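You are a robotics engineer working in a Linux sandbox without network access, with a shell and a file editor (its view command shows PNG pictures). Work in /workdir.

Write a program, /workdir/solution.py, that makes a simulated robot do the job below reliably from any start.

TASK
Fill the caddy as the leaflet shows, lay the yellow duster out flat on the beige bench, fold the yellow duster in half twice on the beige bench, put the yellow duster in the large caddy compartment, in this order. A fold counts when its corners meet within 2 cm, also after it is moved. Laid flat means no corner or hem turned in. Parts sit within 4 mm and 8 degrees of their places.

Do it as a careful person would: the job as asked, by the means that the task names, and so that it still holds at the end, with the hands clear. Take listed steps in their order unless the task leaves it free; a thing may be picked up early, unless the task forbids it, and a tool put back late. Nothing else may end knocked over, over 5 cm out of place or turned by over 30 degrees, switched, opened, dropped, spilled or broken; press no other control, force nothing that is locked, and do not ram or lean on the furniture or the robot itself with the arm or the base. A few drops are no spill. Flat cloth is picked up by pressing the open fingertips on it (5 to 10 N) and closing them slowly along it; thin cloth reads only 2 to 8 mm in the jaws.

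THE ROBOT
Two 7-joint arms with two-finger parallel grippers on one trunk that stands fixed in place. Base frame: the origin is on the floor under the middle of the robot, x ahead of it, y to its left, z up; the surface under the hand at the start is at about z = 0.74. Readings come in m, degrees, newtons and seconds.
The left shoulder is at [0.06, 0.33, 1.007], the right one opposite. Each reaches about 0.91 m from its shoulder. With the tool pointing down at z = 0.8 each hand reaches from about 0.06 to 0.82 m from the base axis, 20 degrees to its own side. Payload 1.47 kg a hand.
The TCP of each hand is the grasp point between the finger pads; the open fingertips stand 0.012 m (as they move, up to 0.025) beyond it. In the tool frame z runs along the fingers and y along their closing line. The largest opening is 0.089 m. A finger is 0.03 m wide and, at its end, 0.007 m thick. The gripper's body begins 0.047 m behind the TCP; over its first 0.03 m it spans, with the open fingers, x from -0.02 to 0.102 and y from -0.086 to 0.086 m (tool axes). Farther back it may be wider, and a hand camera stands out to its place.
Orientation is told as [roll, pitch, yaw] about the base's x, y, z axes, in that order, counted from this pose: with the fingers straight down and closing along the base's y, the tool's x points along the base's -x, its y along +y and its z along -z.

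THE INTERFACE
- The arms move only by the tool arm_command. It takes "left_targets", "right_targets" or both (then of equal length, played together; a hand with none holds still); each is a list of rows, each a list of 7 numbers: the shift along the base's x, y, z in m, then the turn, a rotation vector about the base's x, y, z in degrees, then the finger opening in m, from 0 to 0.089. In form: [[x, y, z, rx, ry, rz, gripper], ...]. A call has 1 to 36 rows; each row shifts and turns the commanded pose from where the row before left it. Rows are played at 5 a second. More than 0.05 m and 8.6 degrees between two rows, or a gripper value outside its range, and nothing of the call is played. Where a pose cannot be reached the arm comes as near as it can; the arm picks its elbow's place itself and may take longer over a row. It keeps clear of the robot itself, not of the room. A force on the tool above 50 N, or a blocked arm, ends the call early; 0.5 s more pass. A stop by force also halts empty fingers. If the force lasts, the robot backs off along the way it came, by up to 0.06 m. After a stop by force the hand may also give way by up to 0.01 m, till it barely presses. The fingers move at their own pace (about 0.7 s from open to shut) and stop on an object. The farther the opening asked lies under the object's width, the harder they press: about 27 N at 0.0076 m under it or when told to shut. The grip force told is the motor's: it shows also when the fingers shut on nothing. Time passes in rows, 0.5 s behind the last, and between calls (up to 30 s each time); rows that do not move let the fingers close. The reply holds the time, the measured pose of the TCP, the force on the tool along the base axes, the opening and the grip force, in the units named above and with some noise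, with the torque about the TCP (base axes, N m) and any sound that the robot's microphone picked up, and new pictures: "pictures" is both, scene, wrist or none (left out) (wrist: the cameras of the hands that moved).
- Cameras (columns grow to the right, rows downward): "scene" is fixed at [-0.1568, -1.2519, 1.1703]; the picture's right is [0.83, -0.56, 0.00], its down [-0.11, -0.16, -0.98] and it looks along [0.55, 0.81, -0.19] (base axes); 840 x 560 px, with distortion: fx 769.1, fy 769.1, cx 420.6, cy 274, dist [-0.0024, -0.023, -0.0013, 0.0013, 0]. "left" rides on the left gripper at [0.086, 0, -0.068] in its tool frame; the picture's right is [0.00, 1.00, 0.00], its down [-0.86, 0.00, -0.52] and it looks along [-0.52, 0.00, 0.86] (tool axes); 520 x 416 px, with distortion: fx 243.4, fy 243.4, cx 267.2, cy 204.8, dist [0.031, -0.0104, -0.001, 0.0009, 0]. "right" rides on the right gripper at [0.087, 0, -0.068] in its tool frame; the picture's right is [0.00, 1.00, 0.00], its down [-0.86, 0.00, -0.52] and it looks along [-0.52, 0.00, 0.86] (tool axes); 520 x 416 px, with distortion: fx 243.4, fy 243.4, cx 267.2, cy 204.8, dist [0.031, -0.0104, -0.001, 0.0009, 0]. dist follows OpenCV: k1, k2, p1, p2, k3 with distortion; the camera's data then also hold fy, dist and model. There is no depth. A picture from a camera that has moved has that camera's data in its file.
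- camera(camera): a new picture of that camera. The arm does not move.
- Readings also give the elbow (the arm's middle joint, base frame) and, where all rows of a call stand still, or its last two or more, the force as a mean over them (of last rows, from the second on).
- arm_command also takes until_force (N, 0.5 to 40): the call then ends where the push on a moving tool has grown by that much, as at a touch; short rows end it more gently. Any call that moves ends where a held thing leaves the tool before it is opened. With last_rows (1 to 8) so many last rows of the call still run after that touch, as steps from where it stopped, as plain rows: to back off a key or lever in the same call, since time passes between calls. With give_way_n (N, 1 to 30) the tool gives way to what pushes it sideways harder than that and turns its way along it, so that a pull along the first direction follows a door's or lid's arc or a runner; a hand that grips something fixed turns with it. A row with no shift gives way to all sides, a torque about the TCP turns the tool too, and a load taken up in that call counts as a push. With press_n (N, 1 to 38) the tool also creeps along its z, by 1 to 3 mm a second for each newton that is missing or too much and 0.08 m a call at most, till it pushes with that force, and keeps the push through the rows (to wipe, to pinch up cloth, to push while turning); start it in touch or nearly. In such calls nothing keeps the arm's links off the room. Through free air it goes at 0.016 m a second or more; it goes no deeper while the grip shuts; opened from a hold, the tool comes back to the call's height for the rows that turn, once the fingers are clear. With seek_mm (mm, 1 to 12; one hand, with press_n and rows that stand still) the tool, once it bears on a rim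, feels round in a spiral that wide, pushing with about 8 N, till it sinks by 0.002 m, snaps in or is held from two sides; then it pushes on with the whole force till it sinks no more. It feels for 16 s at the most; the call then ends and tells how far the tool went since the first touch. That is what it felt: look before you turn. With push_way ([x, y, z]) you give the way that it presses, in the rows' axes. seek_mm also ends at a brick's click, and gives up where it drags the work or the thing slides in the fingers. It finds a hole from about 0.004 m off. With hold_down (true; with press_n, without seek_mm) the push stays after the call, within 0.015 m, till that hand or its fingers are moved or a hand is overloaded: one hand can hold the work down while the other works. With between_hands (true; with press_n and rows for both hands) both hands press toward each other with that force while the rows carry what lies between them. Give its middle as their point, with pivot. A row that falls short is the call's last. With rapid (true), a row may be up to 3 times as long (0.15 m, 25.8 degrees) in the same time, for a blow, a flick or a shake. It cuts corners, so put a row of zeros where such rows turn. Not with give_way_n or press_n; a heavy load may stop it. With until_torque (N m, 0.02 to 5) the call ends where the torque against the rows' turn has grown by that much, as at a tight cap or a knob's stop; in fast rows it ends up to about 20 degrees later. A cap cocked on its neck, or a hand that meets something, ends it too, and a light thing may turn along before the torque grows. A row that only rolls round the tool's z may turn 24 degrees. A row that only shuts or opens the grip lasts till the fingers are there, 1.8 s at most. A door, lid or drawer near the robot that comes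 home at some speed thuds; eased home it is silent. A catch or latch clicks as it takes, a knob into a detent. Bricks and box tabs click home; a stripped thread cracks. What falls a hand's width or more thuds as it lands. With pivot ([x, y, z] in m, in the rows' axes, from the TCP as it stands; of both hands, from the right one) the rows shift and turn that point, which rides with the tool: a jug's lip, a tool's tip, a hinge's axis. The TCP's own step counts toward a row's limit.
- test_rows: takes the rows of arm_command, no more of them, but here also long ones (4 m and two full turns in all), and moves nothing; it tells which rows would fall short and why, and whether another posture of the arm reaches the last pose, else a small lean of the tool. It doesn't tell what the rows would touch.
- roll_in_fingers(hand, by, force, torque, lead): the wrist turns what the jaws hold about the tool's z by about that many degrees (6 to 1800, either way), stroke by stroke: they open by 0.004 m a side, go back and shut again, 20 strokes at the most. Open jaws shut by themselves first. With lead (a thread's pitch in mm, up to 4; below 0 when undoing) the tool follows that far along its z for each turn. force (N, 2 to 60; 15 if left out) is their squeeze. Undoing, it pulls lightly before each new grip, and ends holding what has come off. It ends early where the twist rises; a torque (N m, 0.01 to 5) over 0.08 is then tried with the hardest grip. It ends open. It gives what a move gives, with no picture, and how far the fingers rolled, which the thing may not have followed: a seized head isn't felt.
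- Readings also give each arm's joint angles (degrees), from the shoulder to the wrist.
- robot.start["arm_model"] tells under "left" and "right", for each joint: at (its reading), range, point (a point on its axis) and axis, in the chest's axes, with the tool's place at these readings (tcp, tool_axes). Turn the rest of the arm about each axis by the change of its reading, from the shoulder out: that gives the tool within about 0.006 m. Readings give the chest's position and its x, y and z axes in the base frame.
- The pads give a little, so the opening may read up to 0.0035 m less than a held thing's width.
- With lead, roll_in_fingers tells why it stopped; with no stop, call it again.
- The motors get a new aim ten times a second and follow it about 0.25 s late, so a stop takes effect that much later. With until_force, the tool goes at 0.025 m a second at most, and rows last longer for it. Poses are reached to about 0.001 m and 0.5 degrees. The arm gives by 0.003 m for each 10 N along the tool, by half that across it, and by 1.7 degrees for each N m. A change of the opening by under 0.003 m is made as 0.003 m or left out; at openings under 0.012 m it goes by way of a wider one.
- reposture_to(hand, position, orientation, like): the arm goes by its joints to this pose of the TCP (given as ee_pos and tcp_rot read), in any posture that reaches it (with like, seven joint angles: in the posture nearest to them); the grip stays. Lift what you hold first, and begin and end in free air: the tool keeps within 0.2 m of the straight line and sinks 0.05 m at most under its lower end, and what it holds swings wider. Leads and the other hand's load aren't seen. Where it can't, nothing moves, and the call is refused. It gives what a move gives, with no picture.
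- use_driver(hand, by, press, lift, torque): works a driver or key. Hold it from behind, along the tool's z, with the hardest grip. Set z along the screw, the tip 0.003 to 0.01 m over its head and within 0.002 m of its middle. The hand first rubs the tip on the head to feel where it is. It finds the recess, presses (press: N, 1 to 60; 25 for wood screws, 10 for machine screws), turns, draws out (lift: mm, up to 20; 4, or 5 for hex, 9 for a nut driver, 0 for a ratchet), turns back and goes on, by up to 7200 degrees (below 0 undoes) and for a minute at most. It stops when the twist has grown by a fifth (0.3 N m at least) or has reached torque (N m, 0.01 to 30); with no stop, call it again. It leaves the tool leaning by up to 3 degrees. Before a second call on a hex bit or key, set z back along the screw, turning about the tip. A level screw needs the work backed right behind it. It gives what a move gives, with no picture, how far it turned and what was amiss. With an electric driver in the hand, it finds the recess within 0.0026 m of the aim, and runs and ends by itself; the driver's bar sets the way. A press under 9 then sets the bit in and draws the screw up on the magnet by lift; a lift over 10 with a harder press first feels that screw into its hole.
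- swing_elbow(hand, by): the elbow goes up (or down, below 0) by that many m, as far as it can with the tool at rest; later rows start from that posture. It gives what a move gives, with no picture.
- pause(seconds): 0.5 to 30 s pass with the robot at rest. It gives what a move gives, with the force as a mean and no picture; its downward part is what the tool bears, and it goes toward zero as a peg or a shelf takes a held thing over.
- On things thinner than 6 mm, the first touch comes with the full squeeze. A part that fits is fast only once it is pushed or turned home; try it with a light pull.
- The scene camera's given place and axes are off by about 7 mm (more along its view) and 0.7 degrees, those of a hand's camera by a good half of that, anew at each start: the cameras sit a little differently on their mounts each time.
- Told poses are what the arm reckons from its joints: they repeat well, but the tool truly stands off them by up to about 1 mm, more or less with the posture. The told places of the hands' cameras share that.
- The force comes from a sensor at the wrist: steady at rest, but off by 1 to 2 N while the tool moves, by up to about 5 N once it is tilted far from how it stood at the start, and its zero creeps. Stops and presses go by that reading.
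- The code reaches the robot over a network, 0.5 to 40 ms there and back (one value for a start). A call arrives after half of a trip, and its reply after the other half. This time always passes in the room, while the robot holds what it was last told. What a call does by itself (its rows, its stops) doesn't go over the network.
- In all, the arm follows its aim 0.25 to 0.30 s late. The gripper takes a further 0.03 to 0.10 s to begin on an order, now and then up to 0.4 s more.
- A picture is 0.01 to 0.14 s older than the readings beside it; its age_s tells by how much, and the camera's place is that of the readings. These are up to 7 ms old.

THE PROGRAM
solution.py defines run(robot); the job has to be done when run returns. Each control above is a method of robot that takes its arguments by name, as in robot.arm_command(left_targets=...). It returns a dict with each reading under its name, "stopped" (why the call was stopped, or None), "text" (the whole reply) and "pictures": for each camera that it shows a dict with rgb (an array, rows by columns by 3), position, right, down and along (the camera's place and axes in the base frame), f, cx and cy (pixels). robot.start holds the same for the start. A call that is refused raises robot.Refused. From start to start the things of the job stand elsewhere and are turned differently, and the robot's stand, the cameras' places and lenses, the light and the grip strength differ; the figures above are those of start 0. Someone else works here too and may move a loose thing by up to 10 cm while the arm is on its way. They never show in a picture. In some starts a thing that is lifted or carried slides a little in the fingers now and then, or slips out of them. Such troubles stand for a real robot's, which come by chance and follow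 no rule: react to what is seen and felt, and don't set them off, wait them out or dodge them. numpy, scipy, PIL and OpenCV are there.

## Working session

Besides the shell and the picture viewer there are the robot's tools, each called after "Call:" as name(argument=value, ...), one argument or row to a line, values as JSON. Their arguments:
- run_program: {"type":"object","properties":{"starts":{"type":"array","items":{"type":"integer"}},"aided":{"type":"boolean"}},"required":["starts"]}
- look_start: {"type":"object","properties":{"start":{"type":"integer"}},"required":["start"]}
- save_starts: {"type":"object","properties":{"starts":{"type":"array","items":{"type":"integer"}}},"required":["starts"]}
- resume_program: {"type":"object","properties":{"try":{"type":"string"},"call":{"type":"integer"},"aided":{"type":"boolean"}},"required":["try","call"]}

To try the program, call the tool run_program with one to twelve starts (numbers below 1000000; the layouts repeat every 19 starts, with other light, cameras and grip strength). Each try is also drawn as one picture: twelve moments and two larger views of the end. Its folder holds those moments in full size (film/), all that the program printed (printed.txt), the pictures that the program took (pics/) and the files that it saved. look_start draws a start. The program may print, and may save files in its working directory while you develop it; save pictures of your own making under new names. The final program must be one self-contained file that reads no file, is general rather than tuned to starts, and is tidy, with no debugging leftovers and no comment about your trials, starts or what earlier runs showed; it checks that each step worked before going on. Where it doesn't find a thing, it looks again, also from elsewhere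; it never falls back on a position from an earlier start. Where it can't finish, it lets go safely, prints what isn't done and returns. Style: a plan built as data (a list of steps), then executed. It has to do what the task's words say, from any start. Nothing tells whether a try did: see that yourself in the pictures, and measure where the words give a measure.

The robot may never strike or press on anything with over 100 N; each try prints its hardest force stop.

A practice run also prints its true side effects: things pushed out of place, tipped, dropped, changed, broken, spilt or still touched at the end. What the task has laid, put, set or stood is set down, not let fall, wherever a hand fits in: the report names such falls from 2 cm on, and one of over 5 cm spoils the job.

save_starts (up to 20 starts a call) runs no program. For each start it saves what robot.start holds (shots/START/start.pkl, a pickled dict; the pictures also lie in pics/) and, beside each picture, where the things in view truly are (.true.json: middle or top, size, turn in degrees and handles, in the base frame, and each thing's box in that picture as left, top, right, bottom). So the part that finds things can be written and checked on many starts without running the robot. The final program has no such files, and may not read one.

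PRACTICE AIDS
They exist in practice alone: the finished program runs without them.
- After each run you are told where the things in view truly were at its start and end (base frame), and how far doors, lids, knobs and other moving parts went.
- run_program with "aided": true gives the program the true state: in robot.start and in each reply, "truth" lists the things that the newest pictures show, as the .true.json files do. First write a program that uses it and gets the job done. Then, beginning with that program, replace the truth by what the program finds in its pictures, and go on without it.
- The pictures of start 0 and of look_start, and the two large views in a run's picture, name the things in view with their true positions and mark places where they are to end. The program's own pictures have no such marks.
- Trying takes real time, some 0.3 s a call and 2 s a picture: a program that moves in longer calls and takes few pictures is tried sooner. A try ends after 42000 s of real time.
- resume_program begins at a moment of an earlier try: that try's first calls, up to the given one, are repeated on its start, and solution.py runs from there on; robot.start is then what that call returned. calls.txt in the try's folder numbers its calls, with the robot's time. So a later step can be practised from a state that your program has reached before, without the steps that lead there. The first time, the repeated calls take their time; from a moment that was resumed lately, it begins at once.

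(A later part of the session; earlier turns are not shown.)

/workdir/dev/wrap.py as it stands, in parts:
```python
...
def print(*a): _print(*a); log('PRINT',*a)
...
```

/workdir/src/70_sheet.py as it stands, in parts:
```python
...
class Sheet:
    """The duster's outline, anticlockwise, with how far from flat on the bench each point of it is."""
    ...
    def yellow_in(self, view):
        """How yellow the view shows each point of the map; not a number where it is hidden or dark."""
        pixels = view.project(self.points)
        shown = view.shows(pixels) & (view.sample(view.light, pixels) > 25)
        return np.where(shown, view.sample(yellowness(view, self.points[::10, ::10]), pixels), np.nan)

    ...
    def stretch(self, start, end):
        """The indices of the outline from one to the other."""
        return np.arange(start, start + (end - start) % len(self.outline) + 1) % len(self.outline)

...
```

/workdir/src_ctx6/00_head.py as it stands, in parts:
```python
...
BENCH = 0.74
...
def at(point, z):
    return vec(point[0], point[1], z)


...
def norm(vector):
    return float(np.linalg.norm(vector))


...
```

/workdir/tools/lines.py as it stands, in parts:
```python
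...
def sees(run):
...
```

```bash
cd /workdir && cat src/30_things.py src/40_grips.py src/60_caddy.py
```

```text
# ---------------------------------------------------------------- rigid things

TEAL, PINK, BLUE = vec(-1, 0.8, 0.2), vec(0.5, -1, 0.5), vec(-0.2, -0.8, 1)
BRIGHT = vec(0.5, 0.0, 0.5)
DIVIDER_TOP = CADDY_FLOOR + 0.044


@dataclass(eq=False)
class Shape:
    """How a thing looks and what room it takes, in its own frame: x to its back, z as on the bench."""
    colour: np.ndarray
    outline: np.ndarray
    body: np.ndarray
    top: float
    round: bool = False


def shell(half_x, half_y, top):
    """Points on the walls of an upright box."""
    xs, ys = (np.linspace(-half, half, int(half / 0.005) + 2) for half in (half_x, half_y))
    zs = np.arange(top, BENCH, -0.015)
    return np.concatenate([box(xs, ys[[0, -1]], zs), box(xs[[0, -1]], ys, zs)])


def divider(length):
    return Shape(BRIGHT, box((-0.0015, 0.0015), (-length / 2, length / 2), [DIVIDER_TOP]),
                 shell(0.0015, length / 2, DIVIDER_TOP), DIVIDER_TOP)


def bottle(colour, outline, *profile):
    heights = np.arange(profile[-1][1], 0, -0.008)
    radii = np.interp(heights, *np.transpose(profile)[::-1])
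    return Shape(colour, outline, rings(*zip(radii, heights), count=16), BENCH + profile[-1][1], round=True)


CADDY = Shape(TEAL, box(*np.outer(CADDY_HALF, (-1, 1)), (BENCH, CADDY_RIM)), shell(*CADDY_HALF, CADDY_RIM), CADDY_RIM)
LONG_DIVIDER, SHORT_DIVIDER = divider(0.199), divider(0.097)
SPONGE = Shape(PINK, box((-0.015, 0.008), (-0.042, 0.042), [BENCH + 0.06]), shell(0.015, 0.042, BENCH + 0.06),
               BENCH + 0.06)
CREAM = bottle(PINK, rings((0.014, 0.113), (0.014, 0.133)),
               (0.028, 0.083), (0.014, 0.113), (0.014, 0.134), (0.004, 0.142))
SPRAY = bottle(BLUE, rings((0.023, 0.087), (0.023, 0.098), (0.013, 0.115)),
               (0.023, 0.098), (0.0135, 0.115), (0.0135, 0.134), (0.008, 0.136), (0.008, 0.152))
RACK_PLACES = (Pose(-0.0175, 0, 0), Pose(0.0175, -0.066, 0), Pose(0.0175, 0.066, 0))
RACK_BODY, RACK_FROM_EDGE = shell(0.035, 0.125, BENCH + 0.014), 0.1315


def level_map(views, image_of, points):
    """The mean over the views of an image's values at the points, and how many views show each point."""
    total, count = np.zeros(points.shape[:-1]), np.zeros(points.shape[:-1])
    for view in views:
        pixels = view.project(points)
        shown = view.shows(pixels)
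        total += shown * view.sample(image_of(view), pixels)
        count += shown
    return total / np.maximum(count, 1), count


def best_match(evidence, points, inside, reach, halo, yaws):
    """The pose at which a pattern covers most evidence and its halo least, with a score of up to 1."""
    step = points[1, 0, 0] - points[0, 0, 0]
    spots, best = grid((0, 0), (reach + halo,) * 2, step, 0.0), (-1.0, None)
    for yaw in yaws:
        local = Pose(0, 0, yaw).local(spots)
        pattern = inside(local[..., 0], local[..., 1])
        around = ~pattern & (ndimage.distance_transform_edt(~pattern) * step <= halo)
        kernel = pattern / pattern.sum() - 0.7 * around / around.sum()
        score = cv2.filter2D(evidence.astype(np.float32), -1, kernel, borderType=cv2.BORDER_CONSTANT)
        index = np.unravel_index(np.argmax(score), score.shape)
        best = max(best, (float(score[index]), Pose(*points[index][:2], yaw)), key=lambda match: match[0])
    return best


def search(shape, views, centre, half):
    """The rough pose of a coloured thing: where the views agree on its colour at the height of its widest part."""
    z, step, inside, reach, yaws = {
        CADDY: (CADDY_RIM, 0.004, lambda x, y: (abs(x) < CADDY_HALF[0]) & (abs(y) < CADDY_HALF[1]), 0.19,
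                range(-40, 41, 2)),
        SPONGE: (SPONGE.top, 0.002, lambda x, y: (abs(x + 0.0035) < 0.0115) & (abs(y) < 0.042), 0.046,
                 range(-90, 90, 5)),
        CREAM: (BENCH + 0.13, 0.002, lambda x, y: np.hypot(x, y) < 0.014, 0.016, [0]),
        SPRAY: (BENCH + 0.098, 0.002, lambda x, y: np.hypot(x, y) < 0.023, 0.025, [0]),
    }[shape]
    points = grid(centre, half, step, z)
    mean, count = level_map(views, lambda view: view.share(shape.colour), points)
    evidence = (1.5 * mean ** 2 - 0.5) * np.minimum(count / min(len(views), 2), 1)
    score, pose = best_match(evidence, points, inside, reach, 0.012, yaws)
    return pose if score > 0.25 else None


def search_rack(views, centre, half):
    """The rough pose of the rack, by the bright top edges of its three dividers."""
    points = grid(centre, half, 0.0015, DIVIDER_TOP)
    mean, _ = level_map(views, lambda view: np.log(view.smooth @ BRIGHT + 10), points)
    ridge = np.clip(mean - np.maximum(np.roll(mean, 3, 0), np.roll(mean, -3, 0)), 0, 0.3) / 0.3

    def inside(x, y):
        return np.any([(abs(x - place.x) < 0.0015) & (abs(y - place.y) < length / 2)
                       for place, length in zip(RACK_PLACES, (0.199, 0.097, 0.097))], 0)

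    score, pose = best_match(ridge, points, inside, 0.12, 0.005, np.arange(-6, 6.1, 1.0))
    return pose if score > 0.12 else None


def find_edges(view, shape, pose, reach):
    """Along the shape's outline: its points, the nearest edges of its colour, their normals, and the points tried."""
    seen = pose.world(shape.outline) - view.eye
    hull = shape.outline[cv2.convexHull(np.float32(seen[:, :2] / -seen[:, 2:]), returnPoints=False)[:, 0]]
    points, along = [], []
    for start, end in zip(hull, np.roll(hull, -1, 0)):
        count = max(round(norm(end - start) / 0.003), 1)
        points += [start + (end - start) * (k + 0.5) / count for k in range(count)]
        along += [(end - start) / norm(end - start)] * count
    points = np.array(points)
    pixels = view.project(pose.world(points))
    tangents = view.project(pose.world(points + np.array(along) * 0.001)) - pixels
    tangents /= np.linalg.norm(tangents, axis=1, keepdims=True) + 1e-9
    normals = tangents[:, ::-1] * (-1, 1)
    offsets = np.arange(-reach - 2.5, reach + 2.6, 0.5)
    strips = (pixels[:, None, None] + normals[:, None, None] * offsets[:, None, None]
              + tangents[:, None, None] * np.arange(-1.0, 1.1)[:, None])
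    tried = view.shows(strips).all((1, 2))
    colours = view.sample(view.rgb, strips).mean(2)
    drop = -ndimage.gaussian_filter1d(colours @ shape.colour, 1.5, axis=1, order=1)[:, 5:-5]
    index, height = peak(drop)
    found = tried & (height > 0.017 * (colours.mean((1, 2)) + 20)) & (index > 0.5) & (index < drop.shape[1] - 1.5)
    edges = pixels + normals * (offsets[5] + index / 2)[:, None]
    return points[found], edges[found], normals[found], int(tried.sum())


def fit_outline(shape, views, pose, reach=8, slack=None):
    """Refines a pose on the edges in the views and tells which share of the outline bears it out.

    With `slack` (m, degrees) the views' camera mount is refined too, by about that much."""
    start = views[0].mount.copy()
    spread = np.repeat(slack, 3) if slack else np.ones(0)
    state = np.concatenate([[pose.x, pose.y, pose.yaw, 0.0], np.zeros(len(spread))])
    guess, unit = state.copy(), np.concatenate([[0.001, 0.001, 0.5, 0.2], spread])

    def misses(values):
        mount = start + values[4:] if slack else start
        trial = Pose(*values[:3], pose.lift)
        return np.concatenate([((view.project(trial.world(points), mount) - edges) * normals).sum(1)
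                               + values[3] for view, (points, edges, normals, _) in zip(views, found)])

    def cost(values):
        doubt = np.concatenate([[0.02, 0.02, 0.01 if shape.round else 10.0, 0.3], spread])
        return np.concatenate([misses(values) * weights, (values - guess) / doubt])

    for its_reach in (reach, (reach + 2) / 2, 2, 2):
        found = [find_edges(view, shape, Pose(*state[:3], pose.lift), its_reach) for view in views]
        if sum(len(points) for points, *_ in found) < 8:
            return pose, 0.0
        for width in (its_reach, its_reach / 2, its_reach / 4):
            weights = 1 / np.sqrt(1 + (misses(state) / width) ** 2)
            state = least_squares(cost, state, x_scale=unit, max_nfev=6).x
        if slack:
            views[0].mount[:] = start + state[4:]
    return Pose(*state[:3], pose.lift), float((np.abs(misses(state)) < 1.2).sum() / sum(tried for *_, tried in found))


def white_side_back(views, pose):
    """The sponge's pose, turned half round if its white layer lies on the other side of the pink."""
    turned = pose.then(Pose(-0.007, 0, 180))
    strip = box((0.0105, 0.0125), np.linspace(-0.035, 0.035, 15), [SPONGE.top])
    return max(pose, turned, key=lambda one: level_map(views, lambda view: view.rgb.min(2), one.world(strip))[0].mean())


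def label_yaw(shape, views, pose):
    """The bottle's yaw by the side edges of its label, which is at the front, and how well they show."""
    half, colour = (60, -BLUE + vec(0.5, -0.5, 0)) if shape is SPRAY else (53, PINK)
    steps = np.arange(1.0, 25.0, 1.5)
    angles = np.outer((-1, 1), (half,))[:, None] + np.outer((1, -1), steps)[:, None] * vec(1, -1)[:, None]
    out = -np.stack([np.cos(np.radians(angles)), np.sin(np.radians(angles)), 0 * angles], -1)
    radius = 0.023 if shape is SPRAY else (abs(out / (0.023, 0.025, 1)) ** 3.2).sum(-1, keepdims=True) ** (-1 / 3.2)
    surface = (out * radius)[..., None, :] + UP * (BENCH + np.linspace(0.052, 0.074, 6))[:, None]
    yaws = np.arange(-180.0, 180.0)
    turns = turn(np.outer(yaws, UP))
    points, normals = (np.einsum("yij,...j->y...i", turns, own) for own in (surface, out))
    points += pose.centre
    scores, weights = np.zeros(360), np.zeros(360)
    for view in views:
        pixels, sight = view.project(points), view.eye - points[..., 0, :]
        distance = np.linalg.norm(sight, axis=-1)
        facing = (sight * normals).sum(-1) / distance
        weight = np.clip(facing - 0.15, 0, 0.4) * view.shows(pixels).all(-1) * np.minimum(0.3 / distance, 1)
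        weight = weight.min(2) * np.exp(-steps / 10)
        tint = view.sample(view.smooth @ colour / (view.light + 12), pixels).mean(-1)
        scores += ((tint[:, :, 0] - tint[:, :, 1]) * weight).sum((1, 2))
        weights += weight.sum((1, 2))
    best = int(np.argmax(scores))
    return yaws[best], scores[best]


# ---------------------------------------------------------------- choosing a grip

@dataclass(eq=False)
class Part:
    """One part of the kit: its place in the caddy's frame, the jaws' openings, and grips as (offset, depth)."""
    name: str
    shape: Shape
    home: Pose
    width: float
    approach: float
    shut: float
    grips: tuple


LONG = Part("long divider", LONG_DIVIDER, Pose(0, -0.046, 90), 0.003, 0.014, 0.0,
            ((0.0, 0.026), (0.012, 0.026), (0.025, 0.02), (0.04, 0.02), (0.06, 0.026)))
FAR = Part("far short divider", SHORT_DIVIDER, Pose(0.034, -0.101, 0), 0.003, 0.014, 0.0,
           ((0.0, 0.026), (0.012, 0.026), (0.024, 0.026)))
NEAR = replace(FAR, name="near short divider", home=Pose(-0.034, -0.101, 0))
PAD = Part("sponge", SPONGE, Pose(-0.0678, -0.1003, 0, 0.003), 0.03, 0.046, 0.021,
           ((0.0, 0.024), (0.012, 0.024), (0.024, 0.024)))
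CLEANER = Part("cream cleaner", CREAM, Pose(0, -0.1003, 0, 0.003), 0.028, 0.05, 0.0, ((0.0, 0.028),))
SPRAYER = Part("glass spray", SPRAY, Pose(0.0678, -0.1003, 0, 0.003), 0.027, 0.05, 0.0, ((0.0, 0.035),))
DIVIDERS, LOOSE = (LONG, FAR, NEAR), (PAD, CLEANER, SPRAYER)


@dataclass
class Grip:
    """The tool's pose in the frame of the part that it holds."""
    point: np.ndarray
    axes: np.ndarray
    cost: float = 0.0

    def on(self, pose, lift=0.0):
        return pose.world(self.point) + UP * lift, turn(UP * pose.yaw) @ self.axes

    def holding(self, points, place, axes):
        """Where the part's points are with the tool at that pose."""
        return (points - self.point) @ self.axes @ axes.T + place


def grips_of(part):
    """All ways to take a standing part from above."""
    yaws = range(0, 360, 15) if part.shape.round else (90, 270)
    for yaw, pitch, (offset, depth) in product(yaws, (0, 10, -10, 20, -20, 30, -30), part.grips):
        axes = tool(yaw, pitch)
        for y in {offset, -offset}:
            point = vec(0.0, y, part.shape.top - depth + 0.006) - (tip_length(part.width) - 0.006) * axes[:, 2]
            yield Grip(point, axes, abs(pitch) / 10 + offset / 0.02)


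def room_for(part, grip, pose, obstacles):
    """The least gap between the obstacles and the gripper on its way down to the grip, less a margin for tall ones."""
    near = obstacles[np.linalg.norm((obstacles - pose.world(grip.point))[:, :2], axis=1) < 0.19]
    margins = 0.004 * (near[:, 2] > SPONGE.top + 0.004)
    return min((gripper_gaps(*grip.on(pose, up), part.approach, near) - margins).min(initial=1.0)
               for up in (0.0, 0.03, 0.06))


def carrying_lift(hands, part, grip, start, goal, obstacles):
    """The highest lift within reach at which part and gripper pass over all obstacles; or None."""
    tree = cKDTree(obstacles)
    for lift in (0.18, 0.15, 0.12, 0.09):
        ends = [hands.posture(LEFT, *grip.on(pose, lift), part.approach) for pose in (goal, start)]
        if any(joints is None for joints in ends):
            continue
        route = hands.route(LEFT, *ends[::-1], part.width)
        for joints in np.concatenate([np.linspace(*leg, 10) for leg in zip(route, route[1:])]):
            points, _, axes = hands.arm[LEFT].forward(joints)
            if min(tree.query(grip.holding(part.shape.body, points[7], axes))[0].min(),
                   gripper_gaps(points[7], axes, part.width, obstacles).min()) < 0.015:
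                return None
        return lift
    return None


def choose_grip(hands, part, start, goals, obstacles):
    """The best grip that takes the part from its start to one of the goals, that goal and the lift; or None."""
    options, tall = [], obstacles[obstacles[:, 2] > CADDY_RIM + 0.005]
    for grip in grips_of(part):
        room = room_for(part, grip, start, tall if part in DIVIDERS else obstacles)
        for goal in goals if room > 0.001 else []:
            least, cost = min(room, room_for(part, grip, goal, tall)), grip.cost
            for place, axes in (grip.on(start), grip.on(goal)):
                wrist = abs((yaw_and_lean(axes)[0] - hands.arm[LEFT].outward(place)) % 360 - 180)
                cost += wrist / 180 + max(wrist - 140, 0) / 10
            if least > 0.001:
                options.append((cost + max(0.008 - least, 0) / 0.002, grip, goal))
    for _, grip, goal in sorted(options, key=lambda option: option[0]):
        if all(hands.posture(LEFT, *grip.on(pose), part.approach) is not None for pose in (goal, start)):
            lift = carrying_lift(hands, part, grip, start, goal, obstacles)
            if lift:
                return grip, goal, lift
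    return None


# ---------------------------------------------------------------- filling the caddy

SLOT_SEARCH = [(0, 0, 0), (0.8, 0, 0), (-0.8, 0, 0), (0, 0.7, 0), (0, -0.7, 0), (1.6, 0, 0), (-1.6, 0, 0),
               *product((0.6, -0.6), (0.8, -0.8), (0.3, -0.3)), *product((0, 1.3, -1.3), (1.5, -1.5), (0,))]


class Packer:
    """Moves the kit's parts with the left hand."""

    def __init__(self, hands, scene):
        self.hands = hands
        self.scene = scene

    def fit(self, part):
        """Brings the part to its place in the caddy and checks it there."""
        for _ in range(5):
            if part.shape.round:
                self.scene.read_label(part)
            turns = (0, 180) if part in DIVIDERS else (0,)
            if self.move(part, [self.scene.home(part).then(Pose(0, 0, yaw)) for yaw in turns]):
                if self.sits_right(part):
                    return
        raise Trouble(f"the {part.name} is not in its place")

    def move(self, part, goals):
        choice = choose_grip(self.hands, part, self.scene.where[part], goals, self.scene.obstacles(part))
        if choice is None:
            raise Trouble(f"the {part.name} cannot be reached")
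        grip, goal, lift = choice
        log('PLAN',part.name,self.scene.where[part],goal,lift,grip.point,yaw_and_lean(grip.axes))
        if not self.take(part, grip, lift):
            return False
        self.hands.travel(LEFT, *grip.on(goal, lift))
        self.check_hold(part)
        return self.put(part, grip, self.scene.caddy.sees(goal), lift)

    def take(self, part, grip, lift):
        hands, scene = self.hands, self.scene
        planned = scene.where[part]
        hands.rise(LEFT)
        hands.travel(LEFT, *grip.on(planned, lift if part in DIVIDERS else 0.11))
        for up in (None, 0.05):
            if up:
                hands.go(LEFT, Aim(*grip.on(scene.where[part], up)))
            hands.wait([LEFT], 1)
            ok = scene.follow(part, [hands.look(LEFT)])
            log('FOLLOW',part.name,ok,scene.where[part],terr(part,scene.where[part]))
            if not ok or norm(scene.where[part].centre - planned.centre) > 0.006:
                scene.hunt(part)
                return False
        pose = scene.where[part]
        hands.grip([LEFT], part.approach, 4)
        if part in DIVIDERS and room_for(part, grip, pose, scene.caddy.world(CADDY.body)) < 0.003:
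            self.lower(grip, pose, [(0.023, 0.002)], 3.0)
            for opening in (0.024, 0.034, part.approach):
                hands.grip([LEFT], opening)
        if self.lower(grip, pose, [(0.0, 0.004)], 3.0) > 0.004:
            hands.rise(LEFT)
            return False
        hands.grip([LEFT], part.shut, 4)
        hands.shift(LEFT, UP * 0.03, step=0.01)
        hands.go(LEFT, Aim(*grip.on(pose, lift)))
        self.check_hold(part)
        return True

    def check_hold(self, part):
        if not (0.0015 < self.hands.width(LEFT) < part.width + 0.003 and self.hands.squeeze(LEFT) > 1.2):
            log('LOST',part.name,self.hands.place(LEFT),self.hands.width(LEFT),self.hands.squeeze(LEFT))
            self.hands.rise(LEFT); self.hands.grip([LEFT],OPEN); list(self.scene.look_around())
            raise Trouble('lost '+part.name)

    def sight_caddy(self, part, grip):
        """Looks for the caddy past the part in the hand."""
        hands, scene = self.hands, self.scene
        hands.wait([LEFT], 1)
        view, axes = hands.look(LEFT), hands.axes(LEFT)
        top = grip.holding(UP * part.shape.top, hands.place(LEFT), axes)
        held = Pose(top[0], top[1], bearing((axes @ grip.axes.T)[:, 0]), top[2] - part.shape.top)
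        before = scene.caddy
        ok = scene.find_caddy([view.without([grip.holding(part.shape.body, hands.place(LEFT), axes)])])
        log('HOVER',part.name,ok,before.sees(scene.caddy),'TRUE',tslide(part,held))

    def lower(self, grip, pose, stages, force):
        """Lowers the tool through the stages (height, step a row) until it touches; tells its height over the pose."""
        place, axes = grip.on(pose)
        heights = [self.hands.aim[LEFT].place[2] - place[2]]
        self.hands.go(LEFT, Aim(place + UP * heights[0], axes))
        for height, step in stages:
            heights += list(np.linspace(heights[-1], height, max(math.ceil((heights[-1] - height) / step), 0) + 1)[1:])
        self.hands.go(LEFT, *[Aim(place + UP * height) for height in heights], until_force=force)
        return self.hands.place(LEFT)[2] - place[2]

    def slot_in(self, part, grip, inside):
        """Feels for the slot: first lengthwise past the caddy's rim, then sideways between the ribs."""
        hands, goal = self.hands, self.scene.caddy.then(inside)
        ribs = 0.043 if part is LONG else 0.021
        if part is not LONG:
            off_wall = self.scene.caddy.then(replace(inside, y=inside.y + 0.002))
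            self.lower(grip, off_wall, [(0.04, 0.003), (0.034, 0.005)], 2.0)
        for across, along, yaw in SLOT_SEARCH:
            aim = goal.then(Pose(across / 1000, along / 1000, yaw))
            height = self.lower(grip, aim, [(ribs + 0.007, 0.002), (ribs - 0.004, 0.0008)], 2.0)
            through = not hands.reading["stopped"]
            if through:
                height = self.lower(grip, aim, [(0.01, 0.003), (-0.005, 0.0015)], 4.0)
            e=goal.local(grip.holding(UP*0.765,hands.place(LEFT),hands.axes(LEFT)))
            log('DOWN',part.name,across,along,yaw,through,round(height,4),np.round(e[:2]*1000,1),hands.reading['left_torque'])
            self.check_hold(part)
            if height < ribs - 0.004:
                return True
            hands.shift(LEFT, UP * (0.007 if part is LONG else 0.004))
        return False

    def put(self, part, grip, inside, lift):
        hands, scene = self.hands, self.scene
        scene.where.pop(part, None)
        hands.go(LEFT, Aim(*grip.on(scene.caddy.then(inside), min(lift, 0.1))))
        self.sight_caddy(part, grip)
        goal = scene.caddy.then(inside)
        hands.go(LEFT, Aim(*grip.on(goal, 0.068)))
        self.check_hold(part)
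        if part in LOOSE:
            log('DOWN',part.name,round(self.lower(grip, goal, [(0.016, 0.005), (-0.005, 0.0015)], 2.0),4))
        elif not self.slot_in(part, grip, inside):
            hands.look(LEFT)
            raise Trouble('blocked')
        self.check_hold(part)
        hands.grip([LEFT], part.width + (0.005 if part is PAD else 0.01))
        hands.shift(LEFT, UP * 0.04, step=0.02)
        hands.go(LEFT, Aim(*grip.on(goal, lift), OPEN))
        scene.where[part] = goal
        return True

    def sits_right(self, part):
        hands, scene = self.hands, self.scene
        views = [hands.look(LEFT), hands.look_at(LEFT, at(scene.where[part].centre, BENCH + 0.06), 60, 35, 0.32)]
        a = scene.find_caddy(views)
        b = scene.follow(part, views, 8)
        pose = scene.where[part]
        if part.shape.round:
            pose.yaw, strength = label_yaw(part.shape, scene.uncovered(views, pose.centre, part), pose)
            log('label',strength)
        miss = scene.home(part).sees(pose)
        log('SITS',part.name,a,b,miss,'true',terr(part,tpose('caddy').then(part.home)))
        return True
```

```bash
cd /workdir && cat > /tmp/c8.py <<'E'
__name__='x'
exec(open('/workdir/tools/lines.py').read())
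rows=[]
for run in ['052_start%d'%k for k in (0,1,5,8,13,17)]+['046_start%d'%k for k in (0,3,5,6)]:
    for g,views,t in sees(run):
        if t['lies_open']>0.97:
            sh=Sheet(views,at(t['centre'],BENCH)); C=np.array(t['own_corners'])
            shares=[sh.yellow_in(v) for v in views]
            for k,c in enumerate(sh.corners):
                z=C[np.argmin(np.linalg.norm((C-c)[:,:2],axis=1)),2]*1000-741
                e=int(np.argmin(np.linalg.norm(sh.outline-c,axis=1)))
                near=np.linalg.norm(sh.points-c,axis=2)<0.03
                spread=np.nan_to_num(np.fmax.reduce(shares)-np.fmin.reduce(shares))
                rows.append((round(z),round(sh.curls[k]*1000,1),round((sh.curls[k]-np.nanmedian(sh.raised))*1000,1),round((sh.raised[sh.stretch(e-5,e+5)].mean()-np.nanmedian(sh.raised))*1000,1),int((spread[near]>0.5).sum()),round(sh.blunt[k]*1000,1)))
rows.sort()
R=np.array(rows); z0=R[R[:,0]<=2]
print(len(z0),np.percentile(z0,[50,90,100],axis=0))
print(*[r for r in rows if r[0]>2],sep='\n')
E
python /tmp/c8.py | sed 's/np.float64//g; s/[()]//g'
```

```text
55 [[ 0.    1.7   0.    0.    0.    3.2 ]
 [ 0.6   2.46  0.6   0.5   0.    5.1 ]
 [ 2.    3.2   1.3   1.2  29.   20.9 ]]
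5, np.float322.0, np.float320.6, np.float320.8, 0, 3.0
5, np.float322.5, np.float321.0, np.float321.2, 0, 3.3
6, np.float323.4, np.float321.7, np.float322.0, 74, 1.8
6, np.float323.5, np.float321.6, np.float321.5, 34, 1.6
8, np.float323.4, np.float321.6, np.float321.6, 96, 4.2
8, np.float324.3, np.float322.2, np.float322.4, 143, 2.0
8, np.float324.9, np.float323.2, np.float323.6, 146, 5.5
9, np.float324.6, np.float322.6, np.float323.1, 220, 6.6
9, np.float326.9, np.float325.2, np.float325.6, 344, 3.1
10, np.float324.0, np.float322.2, np.float322.4, 184, 4.4
11, np.float323.8, np.float322.7, np.float322.2, 157, 1.8
11, np.float324.7, np.float322.7, np.float323.6, 132, 1.5
11, np.float325.1, np.float323.2, np.float323.6, 187, 3.4
16, np.float324.8, np.float322.3, np.float323.1, 214, 5.7
16, np.float329.3, np.float327.3, np.float327.2, 507, 6.7
20, np.float325.4, np.float323.5, np.float324.3, 235, 8.2
24, np.float329.2, np.float327.2, np.float326.9, 388, 15.2
```

```bash
cd /workdir && ls && wc -l src/*.py dev/*.py && cat src/00_head.py src/10_hands.py
```

```text
dev
pics
runs
shots
solution.py
src
src_ctx5
src_ctx6
start0
tools
viz
  155 src/00_head.py
  222 src/10_hands.py
   97 src/20_view.py
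  193 src/30_things.py
   96 src/40_grips.py
  136 src/50_scene.py
  147 src/60_caddy.py
  168 src/70_sheet.py
  417 src/80_duster.py
    1 dev/arm.py
    9 dev/e.py
   31 dev/explore_base.py
    5 dev/f.py
    6 dev/r.py
   67 dev/wrap.py
  121 dev/x0.py
 1871 total
"""Fill a cleaning caddy, then spread, fold and stow a duster, with two arms and their hand cameras."""
import copy
import math
from dataclasses import dataclass, replace
from itertools import permutations, product

import cv2
import numpy as np
from scipy import ndimage
from scipy.optimize import least_squares
from scipy.spatial import cKDTree
from scipy.spatial.transform import Rotation

LEFT, RIGHT = HANDS = ("left", "right")
SHOULDER = {LEFT: np.array([0.06, 0.33, 1.007]), RIGHT: np.array([0.06, -0.33, 1.007])}
TOOL_DOWN = np.diag([-1.0, 1.0, -1.0])
CAMERA_IN_TOOL = np.array([0.086, 0.0, -0.068])
CAMERA_TILT = 31.0
OPEN = 0.089
UP = np.array([0.0, 0.0, 1.0])

BENCH = 0.74
CADDY_HALF = np.array([0.103, 0.153])
CADDY_FLOOR = BENCH + 0.003
CADDY_RIM = BENCH + 0.05
CLEAR = BENCH + 0.21


class Trouble(Exception):
    """A step could not be done."""


# ---------------------------------------------------------------- geometry

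def vec(*values):
    return np.array(values, float)


def at(point, z):
    return vec(point[0], point[1], z)


def heading(degrees):
    return vec(math.cos(math.radians(degrees)), math.sin(math.radians(degrees)), 0.0)


def bearing(vector):
    return math.degrees(math.atan2(vector[1], vector[0]))


def level(vector):
    """The horizontal unit vector along the given one."""
    return at(vector, 0.0) / max(math.hypot(vector[0], vector[1]), 1e-9)


def left_of(vector):
    return vec(-vector[1], vector[0], 0.0)


def norm(vector):
    return float(np.linalg.norm(vector))


def wrap(degrees, period=360.0):
    return (degrees + period / 2) % period - period / 2


def turn(vector):
    return Rotation.from_rotvec(vector, degrees=True).as_matrix()


def tool(yaw, pitch=0.0, roll=0.0):
    """The tool's axes; the camera is on the side opposite to the yaw's heading."""
    return Rotation.from_euler("xyz", [roll, pitch, yaw], degrees=True).as_matrix() @ TOOL_DOWN


def leaning(yaw, lean):
    return turn(at(lean, 0.0)) @ tool(yaw)


def yaw_and_lean(axes):
    back = -axes[:, 2]
    lean = level(np.cross(UP, back)) * math.degrees(math.atan2(math.hypot(back[0], back[1]), back[2]))
    return bearing(-(turn(-lean) @ axes)[:, 0]), lean


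def tip_length(opening):
    """How far the fingertips stand beyond the TCP."""
    return math.sqrt(0.055 ** 2 - (opening / 2 - 0.009) ** 2) - 0.030


def box(xs, ys, zs):
    return np.array([(x, y, z) for x in xs for y in ys for z in zs], float)


def rings(*profile, count=24):
    """Points on circles about the z axis, each given by its radius and its height over the bench."""
    return np.array([heading(angle) * radius + UP * (BENCH + height)
                     for radius, height in profile for angle in np.arange(count) * 360 / count])


def gripper_blocks(opening):
    """Blocks in the tool's frame that hold the pads, fingers, knuckles and links, the body, wrist and camera."""
    pad, finger, knuckle = opening / 2 + vec(0.007, 0.012, 0.032)
    link, tip = opening * 0.4 + 0.051, tip_length(opening)
    return np.array([[(-0.016, 0.016), (-pad, pad), (-0.02, tip)],
                     [(-0.016, 0.016), (-finger, finger), (-0.02, tip - 0.009)],
                     [(-0.016, 0.016), (-knuckle, knuckle), (-0.035, -0.01)],
                     [(-0.016, 0.016), (-link, link), (-0.1, -0.03)],
                     [(-0.03, 0.03), (-0.054, 0.054), (-0.1, -0.045)],
                     [(-0.053, 0.04), (-0.05, 0.05), (-0.2, -0.085)],
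                     [(0.03, 0.108), (-0.013, 0.013), (-0.125, -0.058)]])


def finger_parts(opening):
    """The corners, in the tool's frame, of what the hand's camera sees of both fingers."""
    parts = []
    for (xs, (_, outer), zs), inner in zip(gripper_blocks(opening), vec(0.5, 0.5, 0.5, 0.25) * opening):
        parts += [box(xs, (side * inner, side * outer), zs) for side in (-1, 1)]
    return parts


def gripper_gaps(place, axes, opening, points):
    """Each point's distance from the gripper."""
    blocks, local = gripper_blocks(opening), ((points - place) @ axes)[:, None]
    beyond = np.maximum(blocks[:, :, 0] - local, local - blocks[:, :, 1])
    return (np.linalg.norm(np.maximum(beyond, 0), axis=2) + np.minimum(beyond.max(2), 0)).min(1)


@dataclass
class Pose:
    """A place and a turn on the bench, or so much above it."""
    x: float
    y: float
    yaw: float
    lift: float = 0.0

    @property
    def centre(self):
        return vec(self.x, self.y, self.lift)

    def world(self, points):
        return np.asarray(points, float) @ turn(UP * self.yaw).T + self.centre

    def local(self, points):
        return (np.asarray(points, float) - self.centre) @ turn(UP * self.yaw)

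    def then(self, inner):
        """The pose on the bench of something given in this one's frame."""
        return Pose(*self.world(inner.centre)[:2], self.yaw + inner.yaw, self.lift + inner.lift)

    def sees(self, other):
        """The other pose in this one's frame."""
        x, y, lift = self.local(other.centre)
        return Pose(x, y, wrap(other.yaw - self.yaw), lift)

# ---------------------------------------------------------------- moving

class Arm:
    """The joints of one arm, to choose postures with the elbow upright and to foresee reach."""

    def __init__(self, hand, model, chest):
        self.hand = hand
        self.side = 1 if hand == LEFT else -1
        self.rest = np.array(model["at"], float)
        self.points = np.array([*model["point"], model["tcp"]], float) + chest
        self.spins = np.array(model["axis"], float)
        self.axes = np.array(model["tool_axes"], float).T

    def outward(self, place):
        return bearing(place - SHOULDER[self.hand])

    def forward(self, joints):
        """The joints' places and the TCP, the joints' axes, and the tool's axes."""
        points, spins, axes = self.points.copy(), self.spins.copy(), np.eye(3)
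        for k, own in enumerate(turn(self.spins * (joints - self.rest)[:, None])):
            spins[k] = axes @ self.spins[k]
            axes = axes @ own
            points[k + 1] = points[k] + axes @ (self.points[k + 1] - self.points[k])
        return points, spins, axes @ self.axes

    def solve(self, place, axes):
        """Joint angles for the pose, well within the joints' ends, or None."""
        out = self.outward(place - 0.25 * axes[:, 2])
        wrist = (yaw_and_lean(axes)[0] - out) % 360 - 180
        joints, free = vec(-self.side * out, 10, 0, 105, 0, 65, self.side * wrist), [0, 1, 3, 4, 5, 6]
        for _ in range(25):
            points, spins, now = self.forward(joints)
            error = np.concatenate([place - points[7], 0.3 * Rotation.from_matrix(axes @ now.T).as_rotvec()])
            if norm(error) < 1e-4:
                fine = joints[3] > 42 and joints[3] < 170 and joints[5] > 12 and abs(joints[6]) < 165
                return joints if fine and abs(joints[4]) < 90 else None
            slopes = np.hstack([np.cross(spins, points[7] - points[:7]), 0.3 * spins])[free].T
            change = np.degrees(np.linalg.solve(slopes.T @ slopes + 2e-5 * np.eye(6), slopes.T @ error))
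            joints[free] += change * min(1.0, 25 / np.abs(change).max())
        return None

    def leftmost(self, joints):
        """How far the housings of the elbow and the wrist stand out along y."""
        points, spins, _ = self.forward(joints)
        return max(points[k, 1] + length * spins[k, 1] + radius * math.sqrt(max(1 - spins[k, 1] ** 2, 0))
                   for k, length, radius in ((3, 0.13, 0.045), (5, 0.088, 0.035)))


@dataclass
class Aim:
    """A waypoint of one hand; what is left out stays as it is."""
    place: np.ndarray = None
    axes: np.ndarray = None
    opening: float = None


class Hands:
    """Both arms: their latest readings, their moves and their cameras."""

    def __init__(self, robot):
        self.robot = robot
        self.reading = robot.start
        self.arm = {hand: Arm(hand, robot.start["arm_model"][hand], robot.start["chest position"]) for hand in HANDS}
        self.aim = {hand: Aim(self.place(hand), self.axes(hand), OPEN) for hand in HANDS}
        self.mount = {hand: np.zeros(6) for hand in HANDS}
        self.wall = SHOULDER[LEFT][1] + 0.2

    def place(self, hand):
        return np.array(self.reading[hand + "_ee_pos"], float)

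    def axes(self, hand):
        roll, pitch, yaw = self.reading[hand + "_tcp_rot"]
        return tool(yaw, pitch, roll)

    def force(self, hand):
        return np.array(self.reading.get(hand + "_mean force", self.reading[hand + "_wrist_force"]), float)

    def width(self, hand):
        return self.reading[hand + "_grip_width"]

    def squeeze(self, hand):
        return self.reading[hand + "_grip_force"]

    def joints(self, hand):
        return np.array(self.reading[hand + "_joint angles"], float)

    def plan(self, paths, step, spin):
        """Rows along the waypoints. The wrist turns the way that keeps the camera from facing its shoulder."""
        rows, state = {hand: [] for hand in paths}, {}
        for hand in paths:
            yaw, lean = yaw_and_lean(self.aim[hand].axes)
            wound = self.arm[hand].outward(self.place(hand)) + 180 + self.arm[hand].side * self.joints(hand)[6]
            state[hand] = (self.aim[hand].place, wound + wrap(yaw - wound), lean, self.aim[hand].opening)
        for aims in zip(*paths.values()):
            before, count = dict(state), 1
            for hand, aim in zip(paths, aims):
                place, yaw, lean, opening = state[hand]
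                place = place if aim.place is None else aim.place
                if aim.axes is not None:
                    (yaw, lean), out = yaw_and_lean(aim.axes), self.arm[hand].outward(place)
                    yaw = out + (yaw - out) % 360
                state[hand] = (place, yaw, lean, opening if aim.opening is None else aim.opening)
                angle = math.hypot(yaw - before[hand][1], norm(lean - before[hand][2]))
                count = max(count, math.ceil(max(norm(place - before[hand][0]) / step, angle / spin) - 1e-6))
            for hand in paths:
                (start, yaw0, lean0, _), (place, yaw, lean, opening) = before[hand], state[hand]
                stages = [leaning(yaw0 + (yaw - yaw0) * k, lean0 + (lean - lean0) * k)
                          for k in np.linspace(0, 1, count + 1)]
                for last, following in zip(stages, stages[1:]):
                    twist = Rotation.from_matrix(following @ last.T).as_rotvec(degrees=True)
                    rows[hand].append([float(value) for value in (*(place - start) / count, *twist, opening)])
        return rows

    def note_aim(self, hand, place, axes, opening):
        """Keeps track of the commanded pose, from which rows count; the readings take out its drift."""
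        shift, twist = self.place(hand) - place, Rotation.from_matrix(self.axes(hand) @ axes.T).as_rotvec(degrees=True)
        trust = 1.0 if norm(shift) > 0.002 or norm(twist) > 1.0 else 0.3
        self.aim[hand] = Aim(place + trust * shift, turn(trust * twist) @ axes, opening)

    def play(self, rows, **options):
        """Plays the rows; tells whether all of them were played."""
        for first in range(0, len(next(iter(rows.values()))), 36):
            parts = {hand: its_rows[first:first + 36] for hand, its_rows in rows.items()}
            self.reading = self.robot.arm_command(**{hand + "_targets": parts[hand] for hand in parts}, **options)
            for hand, part in parts.items():
                passed = [(self.aim[hand].place, self.aim[hand].axes)]
                for row in np.repeat(part, 10, 0) / 10:
                    passed.append((passed[-1][0] + row[:3], turn(row[3:6]) @ passed[-1][1]))
                if self.reading["stopped"]:
                    passed.sort(key=lambda pose: -norm(pose[0] - self.place(hand)))
                self.note_aim(hand, *passed[-1], part[-1][6])
            if self.reading["stopped"] or "out of reach" in self.reading["text"]:
                return False
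        return True

    def move(self, paths, step=0.04, spin=8.0, **options):
        return self.play(self.plan(paths, step, spin), **options)

    def go(self, hand, *aims, **options):
        return self.move({hand: aims}, **options)

    def shift(self, hand, offset, **options):
        return self.go(hand, Aim(self.aim[hand].place + offset), **options)

    def wait(self, hands, rows=2):
        return self.move({hand: [Aim()] * rows for hand in hands})

    def grip(self, hands, opening, rows=3):
        return self.move({hand: [Aim(opening=opening)] * rows for hand in hands})

    def wall_gap(self, hand, joints, opening):
        points, _, axes = self.arm[hand].forward(joints)
        corners = np.concatenate([box(*block) for block in gripper_blocks(opening)]) @ axes.T + points[7]
        return self.wall - max(self.arm[hand].leftmost(joints), corners[:, 1].max())

    def posture(self, hand, place, axes, opening=OPEN):
        """Joint angles for the pose that keep the arm off the side wall, or None."""
        joints = self.arm[hand].solve(place, axes)
        return joints if joints is not None and self.wall_gap(hand, joints, opening) > 0 else None

    def route(self, hand, start, goal, opening):
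        """The postures to pass between two; near the side wall the arm first swings away from it."""
        for swing in range(0, 50, 5):
            legs = [joints + vec(swing, 0, 0, 0, 0, 0, 0) for joints in (start, goal)]
            if all(self.wall_gap(hand, between, opening) > 0 for between in np.linspace(*legs, 14)[1:-1]):
                break
        return [start, *legs, goal] if swing else [start, goal]

    def travel(self, hand, place, axes):
        """A long way through free air, by the joints; tells whether nothing stopped it."""
        goal = self.arm[hand].solve(place, axes)
        if goal is None:
            raise Trouble(f"the {hand} hand cannot reach {np.round(place, 2)}")
        for joints in self.route(hand, self.joints(hand), goal, self.aim[hand].opening)[1:]:
            points, _, its_axes = self.arm[hand].forward(joints)
            angles = Rotation.from_matrix(its_axes @ TOOL_DOWN).as_euler("xyz", degrees=True)
            try:
                self.reading = self.robot.reposture_to(hand=hand, position=points[7].tolist(),
                                                       orientation=angles.tolist(), like=joints.tolist())
                self.note_aim(hand, points[7], its_axes, self.aim[hand].opening)
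            except self.robot.Refused:
                self.go(hand, Aim(points[7], its_axes))
            if self.reading["stopped"]:
                return False
        return True

    def rise(self, hand, z=CLEAR):
        """Goes up to the height; where the arm is too short for that, it draws in on the way."""
        place, path = self.aim[hand].place, []
        for height in np.arange(z, place[2] + 0.004, -0.03)[::-1]:
            for _ in range(3):
                if self.arm[hand].solve(at(place, height), self.axes(hand)) is None and norm(place[:2]) > 0.6:
                    place = place + 0.01 * level(SHOULDER[hand] - place)
            path.append(Aim(at(place, height)))
        return not path or self.go(hand, *path)

    def park(self, hand):
        self.rise(hand)
        self.travel(hand, SHOULDER[hand] + vec(0.33, -0.2 * (hand == RIGHT), 0.05), tool(180.0))

    def look(self, hand):
        fingers = [part @ self.axes(hand).T + self.place(hand) for part in finger_parts(self.width(hand))]
        return View(self.robot.camera(camera=hand)["pictures"][hand], self.mount[hand], fingers)

    def look_from(self, hand, place, axes):
        """A picture taken at rest with the tool at that pose."""
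        self.rise(hand)
        self.travel(hand, place, axes)
        self.wait([hand], 1)
        return self.look(hand)

    def look_at(self, hand, target, yaw, slant, distance):
        """A picture of the target along about that heading and that far from straight down; None if out of reach."""
        for change, less in product((0, 15, -15, 30, -30), (0, 8)):
            sight = heading(yaw + change) * math.sin(math.radians(slant - less)) - UP * math.cos(math.radians(slant - less))
            axes = tool(yaw + change, max(CAMERA_TILT - 8 - slant, 0))
            place = target - distance * sight - axes @ CAMERA_IN_TOOL
            place = place - sight * max(CLEAR - place[2], 0) / -sight[2]
            if self.posture(hand, place, axes) is not None:
                return self.look_from(hand, place, axes)
        return None
```

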